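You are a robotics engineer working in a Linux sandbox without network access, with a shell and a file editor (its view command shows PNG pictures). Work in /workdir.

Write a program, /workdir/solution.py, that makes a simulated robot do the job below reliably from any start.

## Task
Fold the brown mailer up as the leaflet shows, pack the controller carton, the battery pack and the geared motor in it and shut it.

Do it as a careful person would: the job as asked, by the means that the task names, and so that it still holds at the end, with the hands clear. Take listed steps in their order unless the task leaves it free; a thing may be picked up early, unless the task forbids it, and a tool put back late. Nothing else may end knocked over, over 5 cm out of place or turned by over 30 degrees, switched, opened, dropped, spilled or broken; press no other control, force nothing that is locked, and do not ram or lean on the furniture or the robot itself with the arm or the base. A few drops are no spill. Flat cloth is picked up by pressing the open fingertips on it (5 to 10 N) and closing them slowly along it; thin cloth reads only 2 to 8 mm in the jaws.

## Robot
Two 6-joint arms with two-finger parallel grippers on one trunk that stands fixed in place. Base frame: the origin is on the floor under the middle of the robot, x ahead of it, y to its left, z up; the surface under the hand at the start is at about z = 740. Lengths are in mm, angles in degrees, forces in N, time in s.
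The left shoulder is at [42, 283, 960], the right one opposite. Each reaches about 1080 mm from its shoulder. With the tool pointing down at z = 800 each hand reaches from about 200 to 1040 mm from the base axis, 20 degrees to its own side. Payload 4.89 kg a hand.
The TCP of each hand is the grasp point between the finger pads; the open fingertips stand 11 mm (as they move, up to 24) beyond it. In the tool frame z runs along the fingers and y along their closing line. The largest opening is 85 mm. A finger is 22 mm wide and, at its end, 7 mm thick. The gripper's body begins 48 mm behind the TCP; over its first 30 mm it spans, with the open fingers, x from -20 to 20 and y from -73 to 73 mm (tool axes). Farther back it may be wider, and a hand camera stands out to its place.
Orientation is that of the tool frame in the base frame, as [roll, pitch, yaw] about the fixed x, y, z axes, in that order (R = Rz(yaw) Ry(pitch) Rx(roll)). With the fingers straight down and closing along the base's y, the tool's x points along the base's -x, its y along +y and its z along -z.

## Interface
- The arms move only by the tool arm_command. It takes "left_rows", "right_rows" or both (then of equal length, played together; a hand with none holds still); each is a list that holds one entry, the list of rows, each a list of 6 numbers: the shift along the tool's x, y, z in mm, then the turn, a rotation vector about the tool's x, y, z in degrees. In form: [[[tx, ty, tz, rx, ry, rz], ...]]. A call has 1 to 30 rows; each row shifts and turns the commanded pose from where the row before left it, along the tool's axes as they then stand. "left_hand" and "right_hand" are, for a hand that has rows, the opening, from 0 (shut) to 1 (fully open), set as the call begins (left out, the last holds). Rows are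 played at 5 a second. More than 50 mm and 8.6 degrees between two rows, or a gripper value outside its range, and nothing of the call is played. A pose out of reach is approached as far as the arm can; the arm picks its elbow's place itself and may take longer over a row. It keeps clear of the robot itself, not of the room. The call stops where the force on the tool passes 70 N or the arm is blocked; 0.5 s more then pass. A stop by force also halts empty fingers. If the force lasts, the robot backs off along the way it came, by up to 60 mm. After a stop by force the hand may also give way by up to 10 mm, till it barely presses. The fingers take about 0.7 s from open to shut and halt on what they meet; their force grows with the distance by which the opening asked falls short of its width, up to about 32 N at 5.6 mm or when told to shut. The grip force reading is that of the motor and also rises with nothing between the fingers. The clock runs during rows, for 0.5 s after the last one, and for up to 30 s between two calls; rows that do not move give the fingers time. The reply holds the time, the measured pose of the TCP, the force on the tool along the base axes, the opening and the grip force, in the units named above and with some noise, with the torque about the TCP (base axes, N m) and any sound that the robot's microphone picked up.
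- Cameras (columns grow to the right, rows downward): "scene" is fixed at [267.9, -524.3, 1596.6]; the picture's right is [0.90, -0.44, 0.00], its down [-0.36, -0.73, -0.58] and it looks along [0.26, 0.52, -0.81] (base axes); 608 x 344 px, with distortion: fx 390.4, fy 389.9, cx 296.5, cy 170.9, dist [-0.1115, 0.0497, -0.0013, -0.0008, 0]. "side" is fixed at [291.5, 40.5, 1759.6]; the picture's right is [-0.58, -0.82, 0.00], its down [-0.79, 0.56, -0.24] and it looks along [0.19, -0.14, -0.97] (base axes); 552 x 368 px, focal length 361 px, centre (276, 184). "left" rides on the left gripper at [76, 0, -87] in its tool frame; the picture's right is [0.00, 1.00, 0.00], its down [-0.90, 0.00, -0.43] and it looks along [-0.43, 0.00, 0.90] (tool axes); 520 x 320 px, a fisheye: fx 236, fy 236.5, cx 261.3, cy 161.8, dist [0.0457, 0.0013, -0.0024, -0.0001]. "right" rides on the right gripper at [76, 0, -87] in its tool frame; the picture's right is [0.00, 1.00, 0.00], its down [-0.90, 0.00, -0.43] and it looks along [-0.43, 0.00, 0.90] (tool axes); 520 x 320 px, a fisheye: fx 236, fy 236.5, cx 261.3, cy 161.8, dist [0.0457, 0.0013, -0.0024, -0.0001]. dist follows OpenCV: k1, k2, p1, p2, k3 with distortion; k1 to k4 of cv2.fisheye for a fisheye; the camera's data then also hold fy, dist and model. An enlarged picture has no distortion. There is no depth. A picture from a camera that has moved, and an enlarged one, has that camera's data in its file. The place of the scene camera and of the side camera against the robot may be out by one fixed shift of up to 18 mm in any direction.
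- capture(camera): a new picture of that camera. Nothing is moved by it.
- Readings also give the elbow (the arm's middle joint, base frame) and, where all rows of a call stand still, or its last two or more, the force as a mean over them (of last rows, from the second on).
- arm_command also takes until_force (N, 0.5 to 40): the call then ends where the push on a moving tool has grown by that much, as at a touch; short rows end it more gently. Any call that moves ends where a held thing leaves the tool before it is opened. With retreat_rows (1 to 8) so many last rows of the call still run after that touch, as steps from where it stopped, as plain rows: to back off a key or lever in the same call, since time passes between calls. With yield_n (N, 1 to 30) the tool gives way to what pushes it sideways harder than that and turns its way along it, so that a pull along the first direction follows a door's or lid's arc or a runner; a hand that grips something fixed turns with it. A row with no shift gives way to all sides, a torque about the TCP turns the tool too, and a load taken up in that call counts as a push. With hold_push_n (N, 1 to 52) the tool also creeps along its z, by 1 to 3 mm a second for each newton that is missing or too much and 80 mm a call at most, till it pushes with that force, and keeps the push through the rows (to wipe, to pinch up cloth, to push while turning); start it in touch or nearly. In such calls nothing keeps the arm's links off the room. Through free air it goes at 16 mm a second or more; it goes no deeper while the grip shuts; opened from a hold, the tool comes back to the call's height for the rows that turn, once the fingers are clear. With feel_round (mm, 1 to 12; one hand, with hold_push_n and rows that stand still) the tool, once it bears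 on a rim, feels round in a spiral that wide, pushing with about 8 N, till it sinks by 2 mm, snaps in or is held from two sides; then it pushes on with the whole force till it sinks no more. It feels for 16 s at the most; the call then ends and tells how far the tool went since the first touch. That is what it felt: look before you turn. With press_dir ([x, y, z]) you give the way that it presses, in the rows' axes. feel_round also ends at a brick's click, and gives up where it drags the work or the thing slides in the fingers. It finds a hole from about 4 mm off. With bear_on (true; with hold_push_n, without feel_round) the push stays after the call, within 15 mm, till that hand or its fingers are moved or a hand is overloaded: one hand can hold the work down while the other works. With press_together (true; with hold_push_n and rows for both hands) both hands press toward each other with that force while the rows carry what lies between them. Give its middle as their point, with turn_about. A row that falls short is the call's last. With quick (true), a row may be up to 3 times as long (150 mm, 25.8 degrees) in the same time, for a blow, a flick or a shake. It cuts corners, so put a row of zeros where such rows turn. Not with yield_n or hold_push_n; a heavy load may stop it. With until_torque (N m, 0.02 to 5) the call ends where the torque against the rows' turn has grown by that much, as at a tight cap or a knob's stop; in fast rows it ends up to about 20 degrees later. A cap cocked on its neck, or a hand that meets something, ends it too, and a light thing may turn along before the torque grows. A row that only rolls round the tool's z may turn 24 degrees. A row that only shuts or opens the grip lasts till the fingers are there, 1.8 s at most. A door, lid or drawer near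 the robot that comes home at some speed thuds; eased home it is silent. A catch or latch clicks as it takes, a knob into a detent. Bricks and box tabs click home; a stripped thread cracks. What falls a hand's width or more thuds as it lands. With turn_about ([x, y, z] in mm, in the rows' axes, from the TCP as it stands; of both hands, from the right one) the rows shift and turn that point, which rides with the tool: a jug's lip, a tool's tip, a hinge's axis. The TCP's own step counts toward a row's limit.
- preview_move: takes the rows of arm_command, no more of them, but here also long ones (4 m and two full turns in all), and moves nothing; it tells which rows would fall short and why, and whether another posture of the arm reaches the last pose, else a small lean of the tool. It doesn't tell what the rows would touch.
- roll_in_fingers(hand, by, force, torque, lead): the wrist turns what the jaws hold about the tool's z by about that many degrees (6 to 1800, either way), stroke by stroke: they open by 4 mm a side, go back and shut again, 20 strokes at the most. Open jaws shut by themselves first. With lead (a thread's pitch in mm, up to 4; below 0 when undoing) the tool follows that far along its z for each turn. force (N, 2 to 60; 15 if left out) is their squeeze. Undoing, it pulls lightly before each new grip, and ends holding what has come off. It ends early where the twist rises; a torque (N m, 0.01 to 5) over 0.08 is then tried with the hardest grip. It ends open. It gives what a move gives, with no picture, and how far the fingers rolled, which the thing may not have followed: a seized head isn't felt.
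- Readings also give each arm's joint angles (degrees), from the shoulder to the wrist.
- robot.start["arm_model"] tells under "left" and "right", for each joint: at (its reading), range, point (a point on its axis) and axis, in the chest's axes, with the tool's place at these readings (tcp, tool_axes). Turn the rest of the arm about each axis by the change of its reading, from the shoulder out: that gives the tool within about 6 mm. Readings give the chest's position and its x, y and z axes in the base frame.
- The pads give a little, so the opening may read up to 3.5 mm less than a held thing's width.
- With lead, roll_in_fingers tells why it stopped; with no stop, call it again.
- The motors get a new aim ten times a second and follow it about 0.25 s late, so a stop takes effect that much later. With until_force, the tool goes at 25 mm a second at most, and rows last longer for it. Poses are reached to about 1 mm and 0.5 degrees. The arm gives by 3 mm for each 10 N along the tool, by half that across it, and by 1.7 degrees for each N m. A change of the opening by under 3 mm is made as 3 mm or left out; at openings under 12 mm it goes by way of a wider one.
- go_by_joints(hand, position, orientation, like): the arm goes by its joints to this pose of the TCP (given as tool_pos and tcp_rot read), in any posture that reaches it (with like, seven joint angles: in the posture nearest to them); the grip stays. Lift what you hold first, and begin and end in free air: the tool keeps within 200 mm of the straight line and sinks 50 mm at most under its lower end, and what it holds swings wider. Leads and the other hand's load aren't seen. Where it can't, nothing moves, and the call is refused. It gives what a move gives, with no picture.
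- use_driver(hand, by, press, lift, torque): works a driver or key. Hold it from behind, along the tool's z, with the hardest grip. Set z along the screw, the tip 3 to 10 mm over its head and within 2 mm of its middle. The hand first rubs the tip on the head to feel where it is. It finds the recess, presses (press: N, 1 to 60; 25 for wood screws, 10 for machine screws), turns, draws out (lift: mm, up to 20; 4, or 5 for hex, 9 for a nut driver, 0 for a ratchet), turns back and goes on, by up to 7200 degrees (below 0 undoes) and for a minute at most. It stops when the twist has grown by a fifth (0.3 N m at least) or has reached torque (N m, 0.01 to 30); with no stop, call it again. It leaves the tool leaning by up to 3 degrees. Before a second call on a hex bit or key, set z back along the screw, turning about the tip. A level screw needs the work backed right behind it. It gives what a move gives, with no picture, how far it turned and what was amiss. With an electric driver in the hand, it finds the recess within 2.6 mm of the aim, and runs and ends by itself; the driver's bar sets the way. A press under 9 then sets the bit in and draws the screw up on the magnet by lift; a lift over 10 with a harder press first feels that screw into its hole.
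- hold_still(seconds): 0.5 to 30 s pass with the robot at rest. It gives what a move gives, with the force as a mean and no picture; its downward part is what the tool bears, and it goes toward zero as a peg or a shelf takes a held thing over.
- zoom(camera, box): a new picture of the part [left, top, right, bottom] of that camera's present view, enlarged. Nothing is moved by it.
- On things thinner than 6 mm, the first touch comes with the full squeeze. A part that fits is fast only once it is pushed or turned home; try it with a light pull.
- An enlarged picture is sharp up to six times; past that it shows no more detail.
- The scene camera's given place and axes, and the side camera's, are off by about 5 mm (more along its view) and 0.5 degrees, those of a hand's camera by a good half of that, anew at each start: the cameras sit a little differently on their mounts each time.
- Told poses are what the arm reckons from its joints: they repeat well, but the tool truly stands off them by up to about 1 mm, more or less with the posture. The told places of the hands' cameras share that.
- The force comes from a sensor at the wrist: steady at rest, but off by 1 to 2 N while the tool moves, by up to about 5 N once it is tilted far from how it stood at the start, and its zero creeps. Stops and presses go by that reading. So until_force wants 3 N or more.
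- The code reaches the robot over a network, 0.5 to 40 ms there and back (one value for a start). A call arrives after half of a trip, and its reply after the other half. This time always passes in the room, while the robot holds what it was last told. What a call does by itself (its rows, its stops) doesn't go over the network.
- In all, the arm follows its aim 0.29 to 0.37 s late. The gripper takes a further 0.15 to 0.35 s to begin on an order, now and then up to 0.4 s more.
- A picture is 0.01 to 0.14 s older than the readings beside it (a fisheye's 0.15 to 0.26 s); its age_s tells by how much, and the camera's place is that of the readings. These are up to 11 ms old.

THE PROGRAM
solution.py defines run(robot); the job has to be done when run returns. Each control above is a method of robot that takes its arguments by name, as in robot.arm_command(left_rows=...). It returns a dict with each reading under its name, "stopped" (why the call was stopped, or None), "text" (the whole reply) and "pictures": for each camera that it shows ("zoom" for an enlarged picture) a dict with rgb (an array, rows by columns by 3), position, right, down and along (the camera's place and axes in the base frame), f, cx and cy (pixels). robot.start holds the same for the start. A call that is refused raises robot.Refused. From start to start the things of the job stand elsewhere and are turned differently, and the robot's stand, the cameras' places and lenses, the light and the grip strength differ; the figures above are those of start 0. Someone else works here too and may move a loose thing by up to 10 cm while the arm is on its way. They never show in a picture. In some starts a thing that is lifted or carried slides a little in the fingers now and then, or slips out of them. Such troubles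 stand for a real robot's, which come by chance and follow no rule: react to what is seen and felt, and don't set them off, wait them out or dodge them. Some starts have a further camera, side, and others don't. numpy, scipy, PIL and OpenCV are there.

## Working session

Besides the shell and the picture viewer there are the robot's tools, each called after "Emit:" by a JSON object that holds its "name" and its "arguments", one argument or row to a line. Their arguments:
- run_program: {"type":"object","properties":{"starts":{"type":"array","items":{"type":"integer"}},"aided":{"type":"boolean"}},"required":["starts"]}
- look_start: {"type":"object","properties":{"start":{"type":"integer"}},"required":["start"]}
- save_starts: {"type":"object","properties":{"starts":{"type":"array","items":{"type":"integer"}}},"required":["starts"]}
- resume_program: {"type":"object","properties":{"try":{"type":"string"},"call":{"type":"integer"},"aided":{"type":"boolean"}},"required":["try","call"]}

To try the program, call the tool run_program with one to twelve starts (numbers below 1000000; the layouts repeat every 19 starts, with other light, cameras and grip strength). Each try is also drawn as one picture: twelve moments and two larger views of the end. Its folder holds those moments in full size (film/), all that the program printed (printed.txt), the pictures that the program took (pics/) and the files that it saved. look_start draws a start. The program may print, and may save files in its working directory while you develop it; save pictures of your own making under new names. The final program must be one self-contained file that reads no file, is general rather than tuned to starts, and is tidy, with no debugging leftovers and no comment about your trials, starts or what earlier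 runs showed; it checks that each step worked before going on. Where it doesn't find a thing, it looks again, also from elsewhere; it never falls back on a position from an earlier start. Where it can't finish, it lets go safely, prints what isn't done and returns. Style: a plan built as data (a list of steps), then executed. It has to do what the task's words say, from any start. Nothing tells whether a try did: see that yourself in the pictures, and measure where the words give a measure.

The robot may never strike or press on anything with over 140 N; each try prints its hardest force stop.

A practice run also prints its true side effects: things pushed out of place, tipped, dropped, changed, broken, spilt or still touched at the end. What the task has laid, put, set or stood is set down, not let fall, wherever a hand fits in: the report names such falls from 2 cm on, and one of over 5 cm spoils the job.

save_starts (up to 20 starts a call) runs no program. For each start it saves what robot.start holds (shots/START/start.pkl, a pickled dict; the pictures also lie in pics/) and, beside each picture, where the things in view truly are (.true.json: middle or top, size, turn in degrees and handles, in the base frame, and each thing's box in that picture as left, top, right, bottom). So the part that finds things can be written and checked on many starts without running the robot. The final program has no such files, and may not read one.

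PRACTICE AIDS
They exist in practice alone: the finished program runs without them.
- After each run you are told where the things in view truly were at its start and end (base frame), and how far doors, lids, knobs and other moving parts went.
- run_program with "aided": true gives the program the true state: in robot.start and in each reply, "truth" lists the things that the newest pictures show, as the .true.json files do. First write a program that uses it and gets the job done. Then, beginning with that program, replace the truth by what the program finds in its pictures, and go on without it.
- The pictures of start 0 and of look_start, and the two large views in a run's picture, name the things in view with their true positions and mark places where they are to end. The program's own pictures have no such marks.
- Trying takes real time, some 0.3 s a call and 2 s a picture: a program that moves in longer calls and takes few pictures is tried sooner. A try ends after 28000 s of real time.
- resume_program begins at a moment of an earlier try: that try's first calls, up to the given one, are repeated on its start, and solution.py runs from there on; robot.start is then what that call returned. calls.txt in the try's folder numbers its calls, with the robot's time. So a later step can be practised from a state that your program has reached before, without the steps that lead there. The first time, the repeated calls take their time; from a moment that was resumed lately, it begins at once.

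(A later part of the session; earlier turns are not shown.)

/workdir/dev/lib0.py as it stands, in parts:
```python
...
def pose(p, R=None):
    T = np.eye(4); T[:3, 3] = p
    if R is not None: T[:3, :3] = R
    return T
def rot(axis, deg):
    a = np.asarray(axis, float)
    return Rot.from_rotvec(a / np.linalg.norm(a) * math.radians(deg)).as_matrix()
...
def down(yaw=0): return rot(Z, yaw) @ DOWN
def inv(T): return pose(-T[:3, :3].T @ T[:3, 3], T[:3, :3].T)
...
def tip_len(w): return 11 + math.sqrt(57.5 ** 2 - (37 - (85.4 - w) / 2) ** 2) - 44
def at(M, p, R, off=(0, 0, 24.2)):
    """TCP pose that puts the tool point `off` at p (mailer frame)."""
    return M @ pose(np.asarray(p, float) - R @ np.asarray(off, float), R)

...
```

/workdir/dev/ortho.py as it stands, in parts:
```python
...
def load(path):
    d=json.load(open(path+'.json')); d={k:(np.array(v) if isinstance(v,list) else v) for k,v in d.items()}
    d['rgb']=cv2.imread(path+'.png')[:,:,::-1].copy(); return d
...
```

View /workdir/pics/sheet.png

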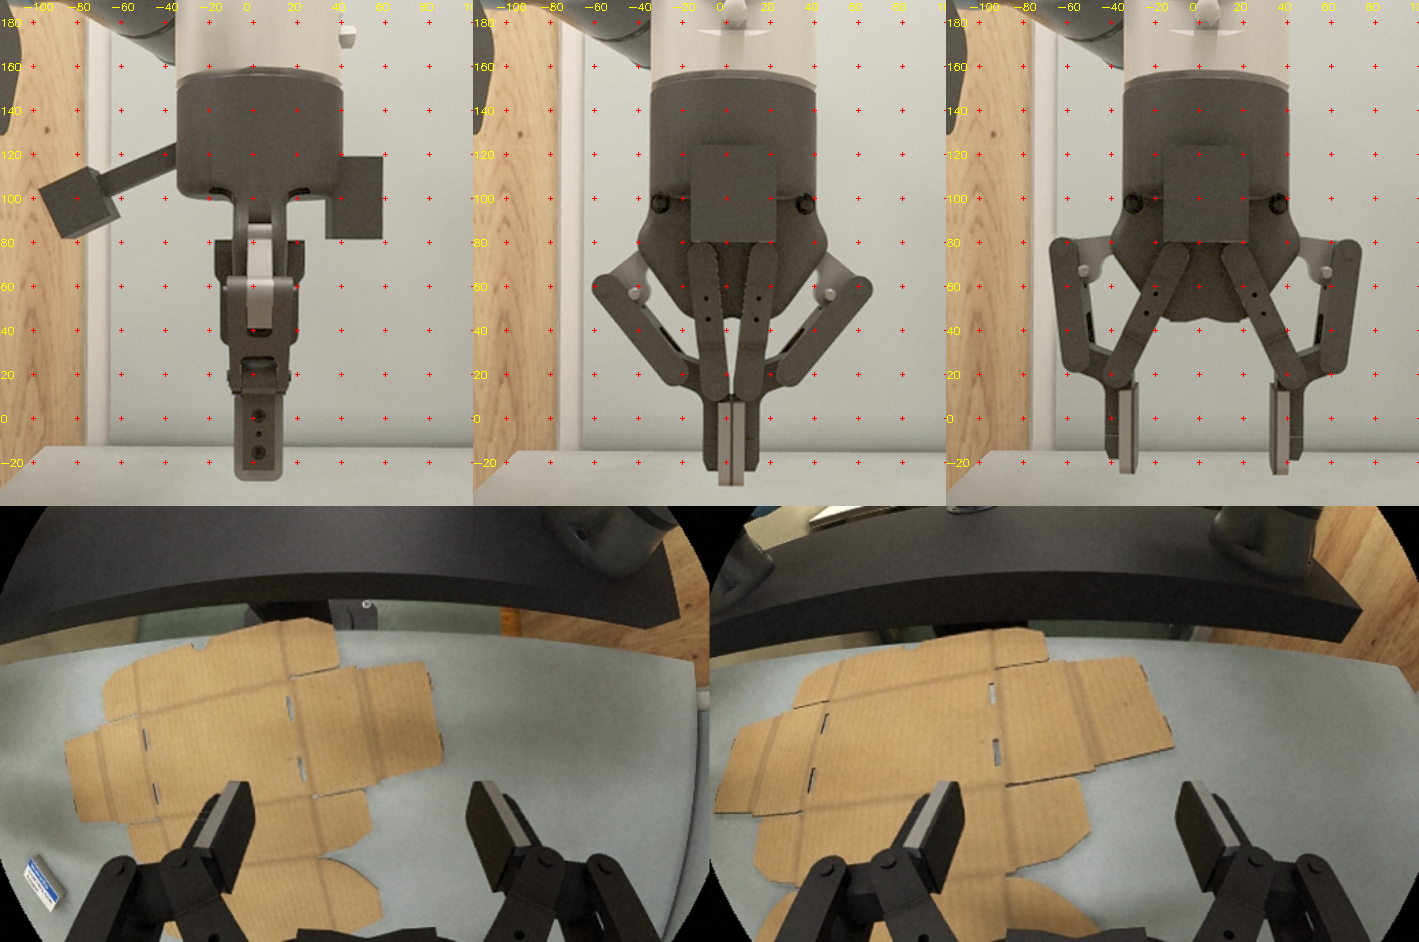

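```bash
cd /workdir; ls; ls dev runs; cat dev/lib0.py; cat dev/e7.py
```

```text
dev
pics
runs
shots
solution.py
start0
dev:
e1.py
e2.py
e3.py
e4.py
e5.py
e6.py
e7.py
lib0.py
ortho.py
sheet.py

runs:
002_start0
003_start0
004_start15
005_start15
006_start15
007_start15
008_start15
009_start15
010_start15
011_start15
012_start16
import numpy as np, cv2, math, time, pickle
from scipy.spatial.transform import Rotation as Rot
np.set_printoptions(precision=1, suppress=True, linewidth=160)

def pose(p, R=None):
    T = np.eye(4); T[:3, 3] = p
    if R is not None: T[:3, :3] = R
    return T
def rot(axis, deg):
    a = np.asarray(axis, float)
    return Rot.from_rotvec(a / np.linalg.norm(a) * math.radians(deg)).as_matrix()
X, Y, Z = np.eye(3)
DOWN = np.diag([-1., 1., -1.])
def down(yaw=0): return rot(Z, yaw) @ DOWN
def inv(T): return pose(-T[:3, :3].T @ T[:3, 3], T[:3, :3].T)
def step(A, B):
    D = inv(A) @ B
    return np.r_[D[:3, 3], np.degrees(Rot.from_matrix(D[:3, :3]).as_rotvec())]
def blend(A, B, s):
    r = Rot.from_matrix(A[:3, :3].T @ B[:3, :3]).as_rotvec()
    return pose(A[:3, 3] * (1 - s) + B[:3, 3] * s, A[:3, :3] @ Rot.from_rotvec(r * s).as_matrix())
def densify(A, targets, mm, deg):
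    out = []
    for B in targets:
        d = step(A, B)
        n = max(1, math.ceil(max(np.linalg.norm(d[:3]) / mm, np.linalg.norm(d[3:]) / deg)))
        out += [blend(A, B, (i + 1) / n) for i in range(n)]
        A = B
    return out

class Rig:
    def __init__(s, robot):
        s.robot = robot; s.r = robot.start
        s.cmd = {h: s.tcp(h) for h in ("left", "right")}
    def tcp(s, h):
        return pose(s.r[h + "_tool_pos"], Rot.from_euler("xyz", s.r[h + "_tcp_rot"], degrees=True).as_matrix())
    def force(s, h): return np.array(s.r[h + "_force"])
    def move(s, left=None, right=None, mm=40, deg=8, grip=None, sync=False, **kw):
        paths = {}
        for h, t in (("left", left), ("right", right)):
            if t is not None:
                if sync: s.cmd[h] = s.tcp(h)
                paths[h] = densify(s.cmd[h], t if isinstance(t, list) else [t], mm, deg)
        n = max(map(len, paths.values()))
        for h in paths: paths[h] += [paths[h][-1]] * (n - len(paths[h]))
        for i in range(0, n, 30):
            a = dict(kw)
            for h, p in paths.items():
                rows = []
                for B in p[i:i + 30]:
                    rows.append([float(v) for v in step(s.cmd[h], B)]); s.cmd[h] = B
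                a[h + "_rows"] = [rows]
                if grip is not None:
                    g = grip.get(h) if isinstance(grip, dict) else grip
                    if g is not None: a[h + "_hand"] = float(np.clip(g / 85, 0, 1))
            s.r = s.robot.arm_command(**a)
            if s.r["stopped"]:
                print("   stopped:", s.r["stopped"][:90])
                for h in paths: s.cmd[h] = s.tcp(h)
                break
        return s.r
    def show(s, tag="", M=np.eye(4)):
        o = f"{tag} t={s.r['time']}"
        for h in ("left", "right"):
            o += f" | {h[0]} {(inv(M) @ s.tcp(h))[:3,3]} err {(s.tcp(h)-s.cmd[h])[:3,3]} F {M[:3,:3].T @ s.force(h)} w {s.r[h+'_gripper_width']}"
        print(o)
def truth(r): return {t["name"].replace("brown mailer ", ""): t for t in r.get("truth", [])}
def angles(r): return {n: t["now"] for n, t in truth(r).items() if "now" in t}
def true_frame(r):
    T = truth(r); m = T["brown mailer"]; yaw = m["yaw"] + 90
    return pose([m["centre"][0], m["centre"][1], 740], rot(Z, yaw))
def tip_len(w): return 11 + math.sqrt(57.5 ** 2 - (37 - (85.4 - w) / 2) ** 2) - 44
def at(M, p, R, off=(0, 0, 24.2)):
    """TCP pose that puts the tool point `off` at p (mailer frame)."""
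    return M @ pose(np.asarray(p, float) - R @ np.asarray(off, float), R)

def short(r, *names):
    a = angles(r)
    return " ".join(f"{''.join(w[0] for w in n.split())}={v:.0f}" for n, v in sorted(a.items()) if abs(v) >= 1) + f"  box {truth(r)['brown mailer']['centre']} {truth(r)['brown mailer']['yaw']} tilt {truth(r)['brown mailer']['tilt']}"
def one(g, h, M, off=(0, 0, 24.2)):
    p = (inv(M) @ g.tcp(h) @ np.r_[off, 1])[:3]; c = (inv(M) @ g.cmd[h] @ np.r_[off, 1])[:3]
    return f"{h[0]} p{p} e{p - c} F{M[:3,:3].T @ g.force(h)}"
def run(robot):
    g = Rig(robot)
    def campose(p, along, dn):
        along = np.array(along, float); dn = np.array(dn, float)
        Rc = np.c_[np.cross(dn, along), dn, along]
        Ct = np.c_[[0, 1, 0], [-0.9025, 0, -0.4307], [-0.4307, 0, 0.9025]]
        R = Rc @ Ct.T
        return pose(np.array(p) - R @ [76, 0, -87], R)
    T = campose([450, -170, 980], [0, 1, 0], [0, 0, 1])
    g.move(left=pose([450, 150, 900], down()), right=pose([450, -150, 1000], down(90)), grip={"left": 0, "right": 85})
    g.move(right=T); g.show()
    robot.zoom(camera="right", box=[160, 60, 360, 260])
    g.move(left=pose([450, 150, 900], down(-90))); g.show()
    robot.zoom(camera="right", box=[160, 60, 360, 260])
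    g.move(left=pose([450, 150, 900], down(-90)), grip={"left": 60}); g.r = robot.hold_still(seconds=0.6); g.show()
    robot.zoom(camera="right", box=[160, 60, 360, 260])
    g.move(left=pose([330, 150, 950], rot(Y, 25.5) @ DOWN), grip={"left": 85})
    robot.capture(camera="left")
    g.move(left=pose([430, 150, 850], rot(Y, 60) @ DOWN), grip={"left": 85})
    robot.capture(camera="left")
```

View /workdir/start0/pics/000_scene.png

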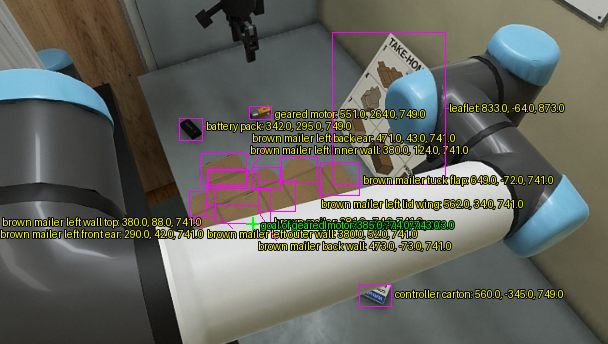

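```bash
cd /workdir; cat dev/ortho.py dev/sheet.py; cat dev/e5.py; cat dev/e6.py; ls pics | head -80
```

```text
import numpy as np, cv2, json
def load(path):
    d=json.load(open(path+'.json')); d={k:(np.array(v) if isinstance(v,list) else v) for k,v in d.items()}
    d['rgb']=cv2.imread(path+'.png')[:,:,::-1].copy(); return d
def project(c,P):
    d=np.asarray(P,float)-c['position']; x,y,z=d@c['right'],d@c['down'],d@c['along']
    m=c.get('model'); 
    if m=='fisheye':
        r=np.hypot(x,y); th=np.arctan2(r,z); k=c['dist']; t2=th*th
        s=th*(1+t2*(k[0]+t2*(k[1]+t2*(k[2]+t2*k[3]))))/np.maximum(r,1e-9); x,y=x*s,y*s
    else:
        x,y=x/z,y/z
        if m=='radial':
            k1,k2,p1,p2,k3=c['dist']; r2=x*x+y*y; s=1+r2*(k1+r2*(k2+r2*k3))
            x,y=x*s+2*p1*x*y+p2*(r2+2*x*x), y*s+p1*(r2+2*y*y)+2*p2*x*y
    return np.stack([c['f']*x+c['cx'],c.get('fy',c['f'])*y+c['cy']],-1)
import sys,glob
from PIL import Image, ImageDraw
# sheet.py run cols scale pattern...
run=sys.argv[1]
d=sorted(glob.glob('/workdir/runs/*'))[-1] if run=='last' else glob.glob(f'/workdir/runs/{int(run):03d}_*')[0]
cols=int(sys.argv[2]); sc=float(sys.argv[3])
fs=[]
for p in sys.argv[4:]: fs+=sorted(glob.glob(f'{d}/{p}.png'))
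fs=[f for f in fs if '/000_' not in f or '000' in ' '.join(sys.argv[4:])]
ims=[Image.open(f).convert('RGB') for f in fs]
ims=[im.resize((int(im.width*sc),int(im.height*sc)),Image.LANCZOS) for im in ims]
w=max(i.width for i in ims); h=max(i.height for i in ims)
W=Image.new('RGB',(w*cols,h*((len(ims)+cols-1)//cols)))
for i,(f,im) in enumerate(zip(fs,ims)):
    ImageDraw.Draw(im).text((4,4),f.split('/')[-1],fill=(255,255,0)); W.paste(im,((i%cols)*w,(i//cols)*h))
W.save('/workdir/pics/sheet.png'); print(d,len(ims),W.size)
def run(robot):
    g = Rig(robot); M = true_frame(robot.start)
    RH = rot(X, -40) @ down(90); RP = down(0); E = (-11, 0, 24.2)
    hp = np.array([40, 30, 3.]); y = 25
    def say(t): print(t, one(g, "right", M, E), short(g.r).split("box")[0])
    g.move(left=at(M, hp + [0, 0, 60], RH, E), right=at(M, [-130, y, 60], RP, E), grip=0)
    g.move(left=at(M, hp + [0, 0, 5], RH, E), right=at(M, [-130, y, 5], RP, E), mm=20)
    g.move(left=at(M, hp + [0, 0, -12], RH, E), right=at(M, [-127, y, -1], RP, E), mm=4)
    arc = lambda a, r: at(M, [-59 - r * math.cos(math.radians(a)), y, -1 + r * math.sin(math.radians(a))], RP, E)
    for r, seq in ((60, (8, 22, 40, 58)), (58, (15, 35, 58))):
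        g.move(right=at(M, [-59 - r, y, -1], RP, E), mm=3); say("press")
        g.move(right=[arc(a, r) for a in seq]); say(seq)
        g.move(right=[at(M, [-130, y, 50], RP, E), at(M, [-130, y, 5], RP, E)], mm=30); say("off")
        if angles(g.r)["front wall"] > 8: break
        g.move(right=at(M, [-128, y, -1], RP, E), mm=3)
    else:
        g.move(left=at(M, hp + [0, 0, -4], RH, E), right=at(M, [-128, y, 30], RP, E))
        g.move(left=at(M, hp + [-42, 0, -4], RH, E), right=at(M, [-178, y, 30], RP, E), mm=8); say("drag"); print(short(g.r))
        robot.capture(camera="right")
        hp = hp + [-42, 0, 0]
        g.move(left=at(M, hp + [0, 0, -12], RH, E), right=at(M, [-178, y, -15], RP, E), mm=10, until_force=40)
        M = true_frame(g.r)
        g.move(right=at(M, [-59 - 62, y, -15], RP, E), mm=3); say("press")
        arc = lambda a, r: at(M, [-59 - r * math.cos(math.radians(a)), y, -15 + r * math.sin(math.radians(a))], RP, E)
        g.move(right=[arc(a, 62) for a in (5, 10, 20, 30, 40)]); say("lift")
        g.move(right=at(M, [-130, y, 5], RP, E)); say("off")
    a = math.radians(angles(g.r)["front wall"])
    g.move(right=[at(M, [-59 - 63 * math.cos(a), y, 2], RP, E), at(M, [-59 - 62 * math.cos(.6), y, 20], RP, E), at(M, [-85, y, 33], RP, E)], mm=8); say("up")
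    for x in (-125, -59, -110, -45, -95, -30, -85, -15, -75):
        g.move(right=at(M, [x, y, 30], RP, E), mm=12); say(x)
    robot.capture(camera="right"); robot.capture(camera="left")
    g.r = robot.hold_still(seconds=5); say("wait")
def run(robot):
    g = Rig(robot); M = true_frame(robot.start)
    RP = down(0); E = (-11, 0, 24.2)
    y = 25
    def say(t): print(t, g.r["time"], one(g, "right", M, E), g.r["right_ft_torque"], angles(g.r)["front wall"], angles(g.r)["left front ear"])
    arc = lambda a, r=55: at(M, [-59 - r * math.cos(math.radians(a)) - 1.4 * math.sin(math.radians(a)), y, 1.4 + r * math.sin(math.radians(a)) - 1.4 * math.cos(math.radians(a))], RP, E)
    def cyc(top, hold):
        g.move(right=[at(M, [-95, y, 50], RP, E)] + [arc(a) for a in np.linspace(90, top, 3)], mm=25); say(top)
        if hold: g.r = robot.hold_still(seconds=hold); say("held")
        g.move(right=[arc(a) for a in np.linspace(top, 95, 2)] + [at(M, [-95, y, 50], RP, E)], mm=25); say("off")
    cyc(130, 0); cyc(130, 0); cyc(130, 0); cyc(130, 5); cyc(130, 15); cyc(130, 0)
    g.r = robot.hold_still(seconds=10); say("wait")
blank.png
leaf.png
ortho.png
sheet.png
side_a.png
side_b.png
```

View /workdir/pics/leaf.png

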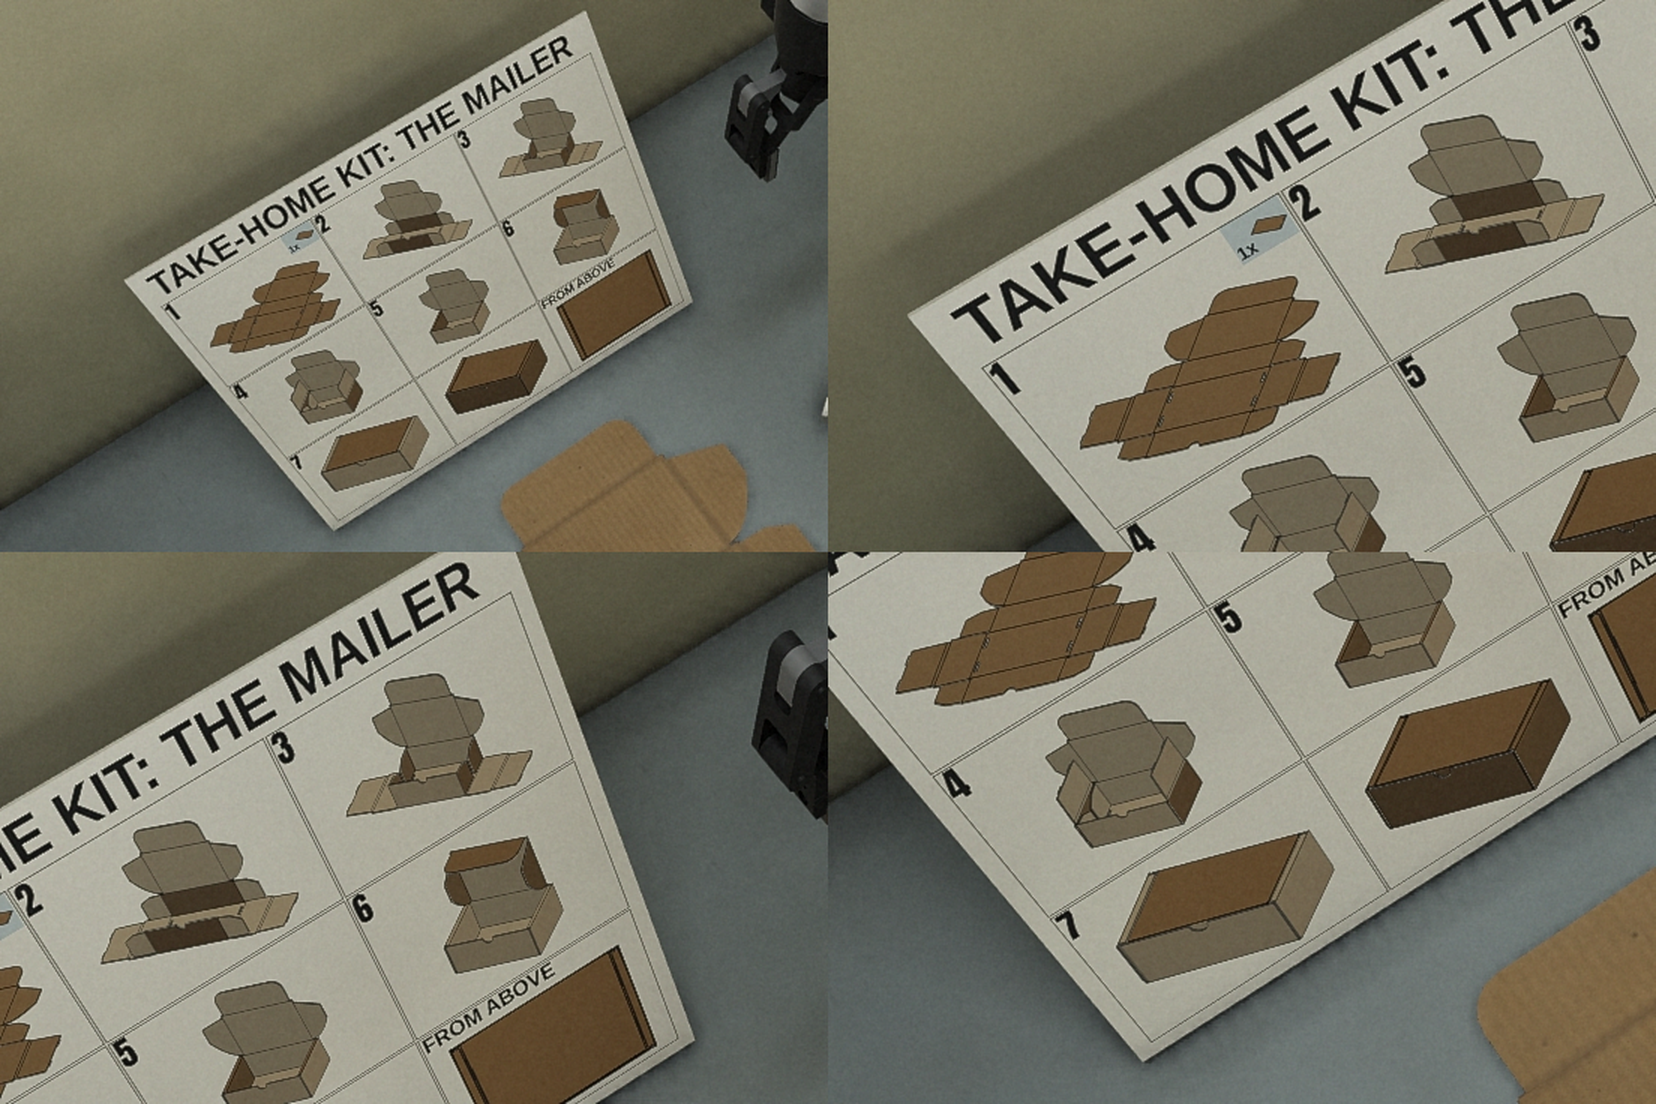

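View /workdir/pics/blank.png

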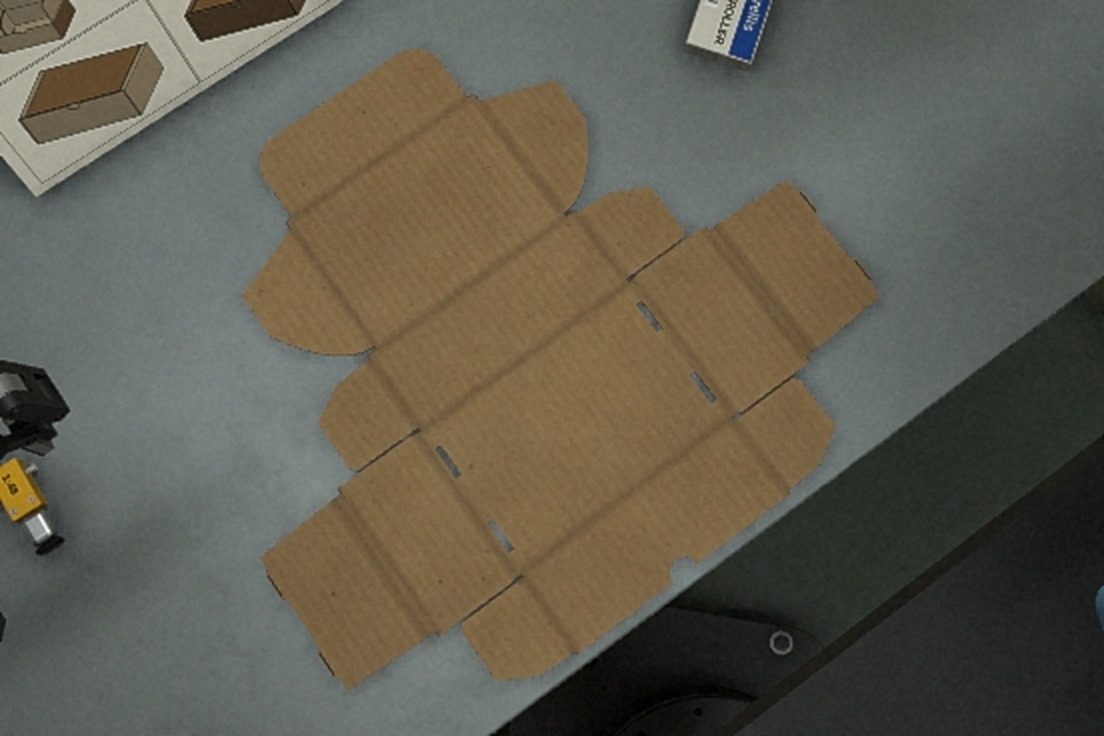

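```bash
cd /workdir; python3 -c "
import json,glob
for s in range(19):
    T={}
    for f in glob.glob(f'shots/{s}/pics/*.true.json'):
        d=json.load(open(f))
        d=d if isinstance(d,list) else d.get('things',d)
        for t in d: T[t['name']]=t
    o=f'{s:2d} '
    for n in ['brown mailer','controller carton','battery pack','geared motor','leaflet']:
        t=T.get(n)
        o+=f' | {t[\"centre\"][:2]} {t[\"yaw\"]}' if t else ' | -'
    print(o)
print(json.dumps(T['brown mailer']))
print([n for n in T])
"; cat runs/009_start15/printed.txt | head -40; cat runs/009_start15/calls.txt
```

```text
 0  | [381.0, -74.0] -90.0 | [560.0, -345.0] 126.0 | [342.0, 295.0] -75.0 | [551.0, 264.0] 178.0 | [833.0, -64.0] -90.0
 1  | [333.0, 34.0] -70.0 | [425.0, -404.0] 143.0 | [593.0, 305.0] -45.0 | [298.0, 370.0] -154.0 | [780.0, 31.0] -92.0
 2  | [572.0, -88.0] -75.0 | [687.0, -424.0] -174.0 | [575.0, 381.0] 36.0 | [817.0, 127.0] 99.0 | -
 3  | [387.0, 27.0] -78.0 | [409.0, -316.0] -175.0 | [375.0, 324.0] 152.0 | [430.0, 424.0] -87.0 | [849.0, -28.0] -89.0
 4  | [507.0, -258.0] -47.0 | [551.0, -496.0] 153.0 | [558.0, 174.0] 162.0 | [470.0, 61.0] 29.0 | -
 5  | [405.0, 19.0] -122.0 | [357.0, -307.0] 88.0 | [468.0, 294.0] -126.0 | [611.0, 153.0] -133.0 | -
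 6  | [403.0, -55.0] -74.0 | [661.0, -280.0] 69.0 | [556.0, 349.0] -87.0 | [498.0, 256.0] -46.0 | [842.0, -5.0] -90.0
 7  | [402.0, -89.0] -103.0 | [449.0, -416.0] 145.0 | [577.0, 175.0] 39.0 | [388.0, 215.0] 41.0 | [835.0, -126.0] -86.0
 8  | [682.0, 34.0] -74.0 | [602.0, -367.0] 120.0 | [763.0, 278.0] 5.0 | [669.0, 390.0] -176.0 | -
 9  | [445.0, -110.0] -115.0 | [371.0, -379.0] 160.0 | [547.0, 248.0] -10.0 | [329.0, 126.0] 154.0 | -
10  | [399.0, 136.0] -105.0 | [377.0, -255.0] 48.0 | [646.0, 402.0] 61.0 | [354.0, 442.0] 58.0 | [833.0, 66.0] -87.0
11  | [424.0, 11.0] -113.0 | [644.0, -244.0] -69.0 | [317.0, 243.0] 3.0 | [670.0, 229.0] -97.0 | [835.0, -30.0] -90.0
12  | [373.0, -113.0] -114.0 | [409.0, -372.0] 76.0 | [298.0, 218.0] -87.0 | [463.0, 233.0] 22.0 | [787.0, -83.0] -88.0
13  | [378.0, -56.0] -69.0 | [379.0, -414.0] 74.0 | [477.0, 333.0] -98.0 | [493.0, 209.0] -83.0 | [834.0, -61.0] -95.0
14  | [481.0, 49.0] -126.0 | [640.0, -241.0] -90.0 | [524.0, 345.0] 177.0 | [618.0, 357.0] 171.0 | [899.0, -30.0] -90.0
15  | [401.0, -99.0] -88.0 | [532.0, -337.0] 23.0 | [644.0, 274.0] 14.0 | [453.0, 297.0] 12.0 | [833.0, -112.0] -94.0
16  | [326.0, 4.0] -79.0 | [531.0, -316.0] 46.0 | [575.0, 194.0] -70.0 | [594.0, 318.0] 18.0 | [785.0, -73.0] -93.0
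17  | [360.0, 31.0] -108.0 | [416.0, -311.0] 142.0 | [534.0, 185.0] 161.0 | [345.0, 326.0] 52.0 | [783.0, -32.0] -92.0
18  | [385.0, 22.0] -96.0 | [288.0, -405.0] -59.0 | [252.0, 204.0] 89.0 | [421.0, 338.0] -106.0 | [787.0, -77.0] -94.0
{"name": "brown mailer", "centre": [385.0, 22.0, 741.0], "size": [186.0, 118.0, 3.0], "yaw": -96.0, "tilt": 0, "foot_top_z": [740.0, 743.0], "box": [16, -67, 157, 61]}
['brown mailer', 'controller carton', 'brown mailer inside', 'battery pack', 'geared motor', 'leaflet', 'brown mailer right lid wing', 'brown mailer tuck flap', 'brown mailer left lid wing', 'brown mailer left back ear', 'brown mailer left inner wall', 'brown mailer lid', 'brown mailer right back ear', 'brown mailer left wall top', 'brown mailer left outer wall', 'brown mailer back wall']
press r p[-122.5   24.5   -0.2] e[-3.5 -0.5  0.8] F[-10.4   1.2   4.5]   
(8, 22, 40, 58) r p[-94.3  24.   52.9] e[-3.5 -1.   3. ] F[-10.7  -2.5   9.6] fw=53  
off r p[-129.2   24.8    5.8] e[ 0.8 -0.2  0.8] F[ 0.1  0.5 -0.4] fw=22  
up r p[-86.   25.   34.3] e[-1.  -0.   1.3] F[-4.8 -0.1  1.4] fw=63  
-125 r p[-124.7   24.6   30.2] e[ 0.3 -0.4  0.2] F[ 0.6 -0.1 -0.7] fw=29  
-59 r p[-59.4  24.7  30.9] e[-0.4 -0.3  0.9] F[-3.5  0.5  1.9] fw=80  
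-110 r p[-109.6   24.2   30.6] e[ 0.4 -0.8  0.6] F[0.5 0.2 0.1] fw=38  
-45 r p[-46.8  24.6  30. ] e[-1.8 -0.4 -0. ] F[-5.6 -1.   1.5] fw=92  
-95 r p[-94.7  24.9  29.9] e[ 0.3 -0.1 -0.1] F[ 0.9  0.5 -0.3] fw=44  
-30 r p[-31.8  24.1  29.5] e[-1.8 -0.9 -0.5] F[-5.3  1.2  0.2] fw=120  
-85 r p[-84.9  24.4  30.5] e[ 0.1 -0.6  0.5] F[ 0.8  0.7 -0.1] fw=59  
-15 r p[-18.5  24.9  29.9] e[-3.5 -0.1 -0.1] F[-9.  -1.3  2.5] fw=137 lfe=-4 rfe=-4  
-75 r p[-74.8  24.9  29.7] e[ 0.2 -0.1 -0.3] F[ 0.8  0.1 -0.3] fw=68 lfe=-1 rfe=-1  
wait r p[-74.7  24.9  29.7] e[ 0.3 -0.1 -0.3] F[ 1.   0.2 -0.4] fw=68 lfe=-1 rfe=-1  
1 3.5 s arm_command
2 4.7 s arm_command
3 6.4 s arm_command
4 7.6 s arm_command
5 9.1 s arm_command
6 10.5 s arm_command
7 12.9 s arm_command
8 14.4 s arm_command
9 16.2 s arm_command
10 17.9 s arm_command
11 19.7 s arm_command
12 21.4 s arm_command
13 23.2 s arm_command
14 24.8 s arm_command
15 26.7 s arm_command
16 28.3 s arm_command
17 28.4 s capture
18 28.4 s capture
19 34.0 s hold_still
```

```bash
cd /workdir/dev; cat > geo.py <<'EOF'
from lib0 import *
def mirror(half): return half + [(x, -y) for x, y in half[::-1]]
EAR = [(62, 90), (121, 90), (121, 112), (118, 127), (107, 145), (62, 145)]
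WING = [(127, 82), (132, 101), (143, 118), (158, 131), (175, 137), (217, 137), (233, 90), (233, 82)]
PANELS = {"base": (None, None, None, mirror([(-59, 93.2), (59, 93.2)])),
  "fw": ("base", (-59, 0), (-1, 0), mirror([(-59, 90), (-123.5, 90), (-123.5, 11), (-118, 9), (-113, 3)])),
  "bw": ("base", (59, 0), (1, 0), mirror([(59, 90), (124, 90)])),
  "l": ("bw", (124, 0), (1, 0), mirror([(124, 82), (238.6, 82)])),
  "tf": ("l", (238.6, 0), (1, 0), mirror([(238.6, 77), (275, 77), (286, 74), (294, 66), (296.6, 55)]))}
for n, s in (("l", 1), ("r", -1)):
    f = lambda poly, sx=1: [(sx * x, s * y) for x, y in poly]
    PANELS[n + "fe"] = ("fw", (0, s * 90), (0, s), f(EAR, -1))
    PANELS[n + "be"] = ("bw", (0, s * 90), (0, s), f(EAR))
    PANELS[n + "lw"] = ("l", (0, s * 82), (0, s), f(WING))
    PANELS[n + "ow"] = ("base", (0, s * 93.2), (0, s), f([(-59, 93.2), (59, 93.2), (59, 158.3), (-59, 158.3)]))
    PANELS[n + "wt"] = (n + "ow", (0, s * 158.3), (0, s), f([(-59, 158.3), (59, 158.3), (59, 165), (-59, 165)]))
    PANELS[n + "iw"] = (n + "wt", (0, s * 165), (0, s), f([(-56, 165), (56, 165), (54, 227.5), (-54, 227.5)]))
def frames(a):
    F = {}
    for n, (par, p, d, poly) in PANELS.items():
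        if par is None: F[n] = np.eye(4); continue
        R = rot(np.cross([*d, 0], Z), a.get(n, 0)); p = np.array([*p, 1.4])
        F[n] = F[par] @ pose(p - R @ p, R)
    return F
def poly3(n, F): 
    P = np.array([(x, y, 1.4, 1) for x, y in PANELS[n][3]]); return (P @ F[n].T)[:, :3]
_S = {}
def samples(n):
    if n not in _S:
        P = np.array(PANELS[n][3], np.float32); lo, hi = P.min(0), P.max(0); o = []
        for x in np.arange(lo[0], hi[0], 4):
            for y in np.arange(lo[1], hi[1], 4):
                if cv2.pointPolygonTest(P, (float(x), float(y)), False) >= 0: o.append((x, y))
        for A, B in zip(P, np.roll(P, -1, 0)):
            k = int(np.linalg.norm(B - A) / 2) + 1
            o += [tuple(A + (B - A) * i / k) for i in range(k)]
        _S[n] = np.array([(x, y, 1.4, 1) for x, y in o])
    return _S[n]
def gboxes(w):
    t = tip_len(w); B = []
    def box(n, x0, x1, y0, y1, z0, z1): B.append((n, np.array([min(x0, x1), min(y0, y1), min(z0, z1)]), np.array([max(x0, x1), max(y0, y1), max(z0, z1)])))
    for s in (1, -1):
        h = w / 2
        box("tip", -11, 11, s * h, s * (h + 7), t - 6, t); box("fing", -11, 11, s * h, s * (h + 12), t - 37, t - 6)
        for k in range(5):
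            z1 = t - 37 - k * 9; yo = h + 30 + (max(63, h + 38) - h - 30) * k / 4
            yi = h + (8 - h) * k / 4 if h > 8 else h + (8 - h) * k / 4
            box("link", -14 if k < 2 else -20, 14 if k < 2 else 20, s * yi, s * yo, z1 - 9, z1)
    box("palm", -20, 20, -45, 45, -100, -46); box("knuck", -20, 20, -66, 66, -80, -52)
    box("body", -36, 36, -36, 36, -200, -98); box("cam", 62, 100, -20, 20, -115, -80); box("brk", 30, 62, -20, 20, -118, -95)
    box("aux", -57, -32, -19, 19, -120, -82); box("wrist", -45, 45, -45, 45, -290, -150)
    return B
def sdf(P, lo, hi):
    q = np.abs(P - (lo + hi) / 2) - (hi - lo) / 2
    return np.linalg.norm(np.maximum(q, 0), axis=1) + np.minimum(q.max(1), 0)
def corners(lo, hi): return np.array([[(lo, hi)[i][0], (lo, hi)[j][1], (lo, hi)[k][2], 1] for i in (0, 1) for j in (0, 1) for k in (0, 1)])
def clear(T, w, a, lim=6):
    F = frames(a); Ti = inv(T); out = []
    for n in PANELS:
        P = (samples(n) @ (Ti @ F[n]).T)[:, :3]; best = {}
        for b, lo, hi in gboxes(w): best[b] = min(best.get(b, 1e9), sdf(P, lo, hi).min() - 1.4)
        out += [f"{n}/{b}:{d:.0f}" for b, d in best.items() if d < lim]
    z = min(((corners(lo, hi) @ T.T)[:, 2].min(), b) for b, lo, hi in gboxes(w))
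    if z[0] < lim: out.append(f"table/{z[1]}:{z[0]:.0f}")
    return " ".join(out)
def between(T1, w1, T2, w2):
    best = (1e9,)
    for b1, lo, hi in gboxes(w1):
        g = np.stack(np.meshgrid(*[np.linspace(l, h, max(2, int((h - l) / 8))) for l, h in zip(lo, hi)]), -1).reshape(-1, 3)
        P = (np.c_[g, np.ones(len(g))] @ (inv(T2) @ T1).T)[:, :3]
        for b2, l2, h2 in gboxes(w2): best = min(best, (round(sdf(P, l2, h2).min()), b1, b2))
    return best
def draw(a, tools, az=-30, el=25, size=(420, 340), sc=.8, c=(20, 0, 90)):
    V = rot(X, -(90 - el)) @ rot(Z, 90 - az); F = frames(a); faces = []
    for n in PANELS: faces.append((poly3(n, F), (90, 150, 200)))
    for (T, w), col in zip(tools, ((200, 120, 90), (110, 190, 110))):
        for b, lo, hi in gboxes(w):
            C = (corners(lo, hi) @ T.T)[:, :3]
            for q in ((0, 1, 3, 2), (4, 5, 7, 6), (0, 1, 5, 4), (2, 3, 7, 6), (0, 2, 6, 4), (1, 3, 7, 5)): faces.append((C[list(q)], col))
    W, H = size; im = np.full((H, W, 3), 255, np.uint8); zb = np.full((H, W), -1e9); gx, gy = np.meshgrid(np.arange(W), np.arange(H))
    for P, col in faces:
        Q = (P - c) @ V.T * sc; uv = np.c_[Q[:, 0] + W / 2, H / 2 - Q[:, 1]]
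        m = np.zeros((H, W), np.uint8); cv2.fillPoly(m, [np.int32(uv)], 1); cv2.polylines(m, [np.int32(uv)], True, 2)
        k = np.linalg.lstsq(np.c_[uv, np.ones(len(uv))], Q[:, 2], rcond=None)[0]; z = np.clip(k[0] * gx + k[1] * gy + k[2], Q[:, 2].min(), Q[:, 2].max())
        s = (m > 0) & (z > zb - .3); sh = .55 + .45 / math.sqrt(1 + k[0] ** 2 + k[1] ** 2)
        im[s] = np.array(col) * sh; im[s & (m == 2)] = 30; zb[s] = z[s]
    return im
EOF
cat > t1.py <<'EOF'
from geo import *
I=np.eye(4)
RH=rot(Y,-35)@down(0)
a=dict(bw=140,l=-20,fw=80)
T1=at(I,[-10,0,3],RH); T2=at(I,[32,0,32],rot(Y,30)@down(0))
print(clear(T1,0,a),'|',clear(T2,0,a),between(T1,0,T2,0))
cv2.imwrite('../pics/geo.png',np.hstack([draw(a,[(T1,0),(T2,0)],az=90,el=5),draw(a,[(T1,0),(T2,0)])]))
EOF
python3 t1.py
```

```text
base/tip:-4 base/fing:-1 fw/link:-4 fw/palm:-8 fw/knuck:-8 l/aux:-11 tf/aux:-10 tf/wrist:6 table/tip:-3 | bw/tip:3 (36, 'fing', 'tip')
```

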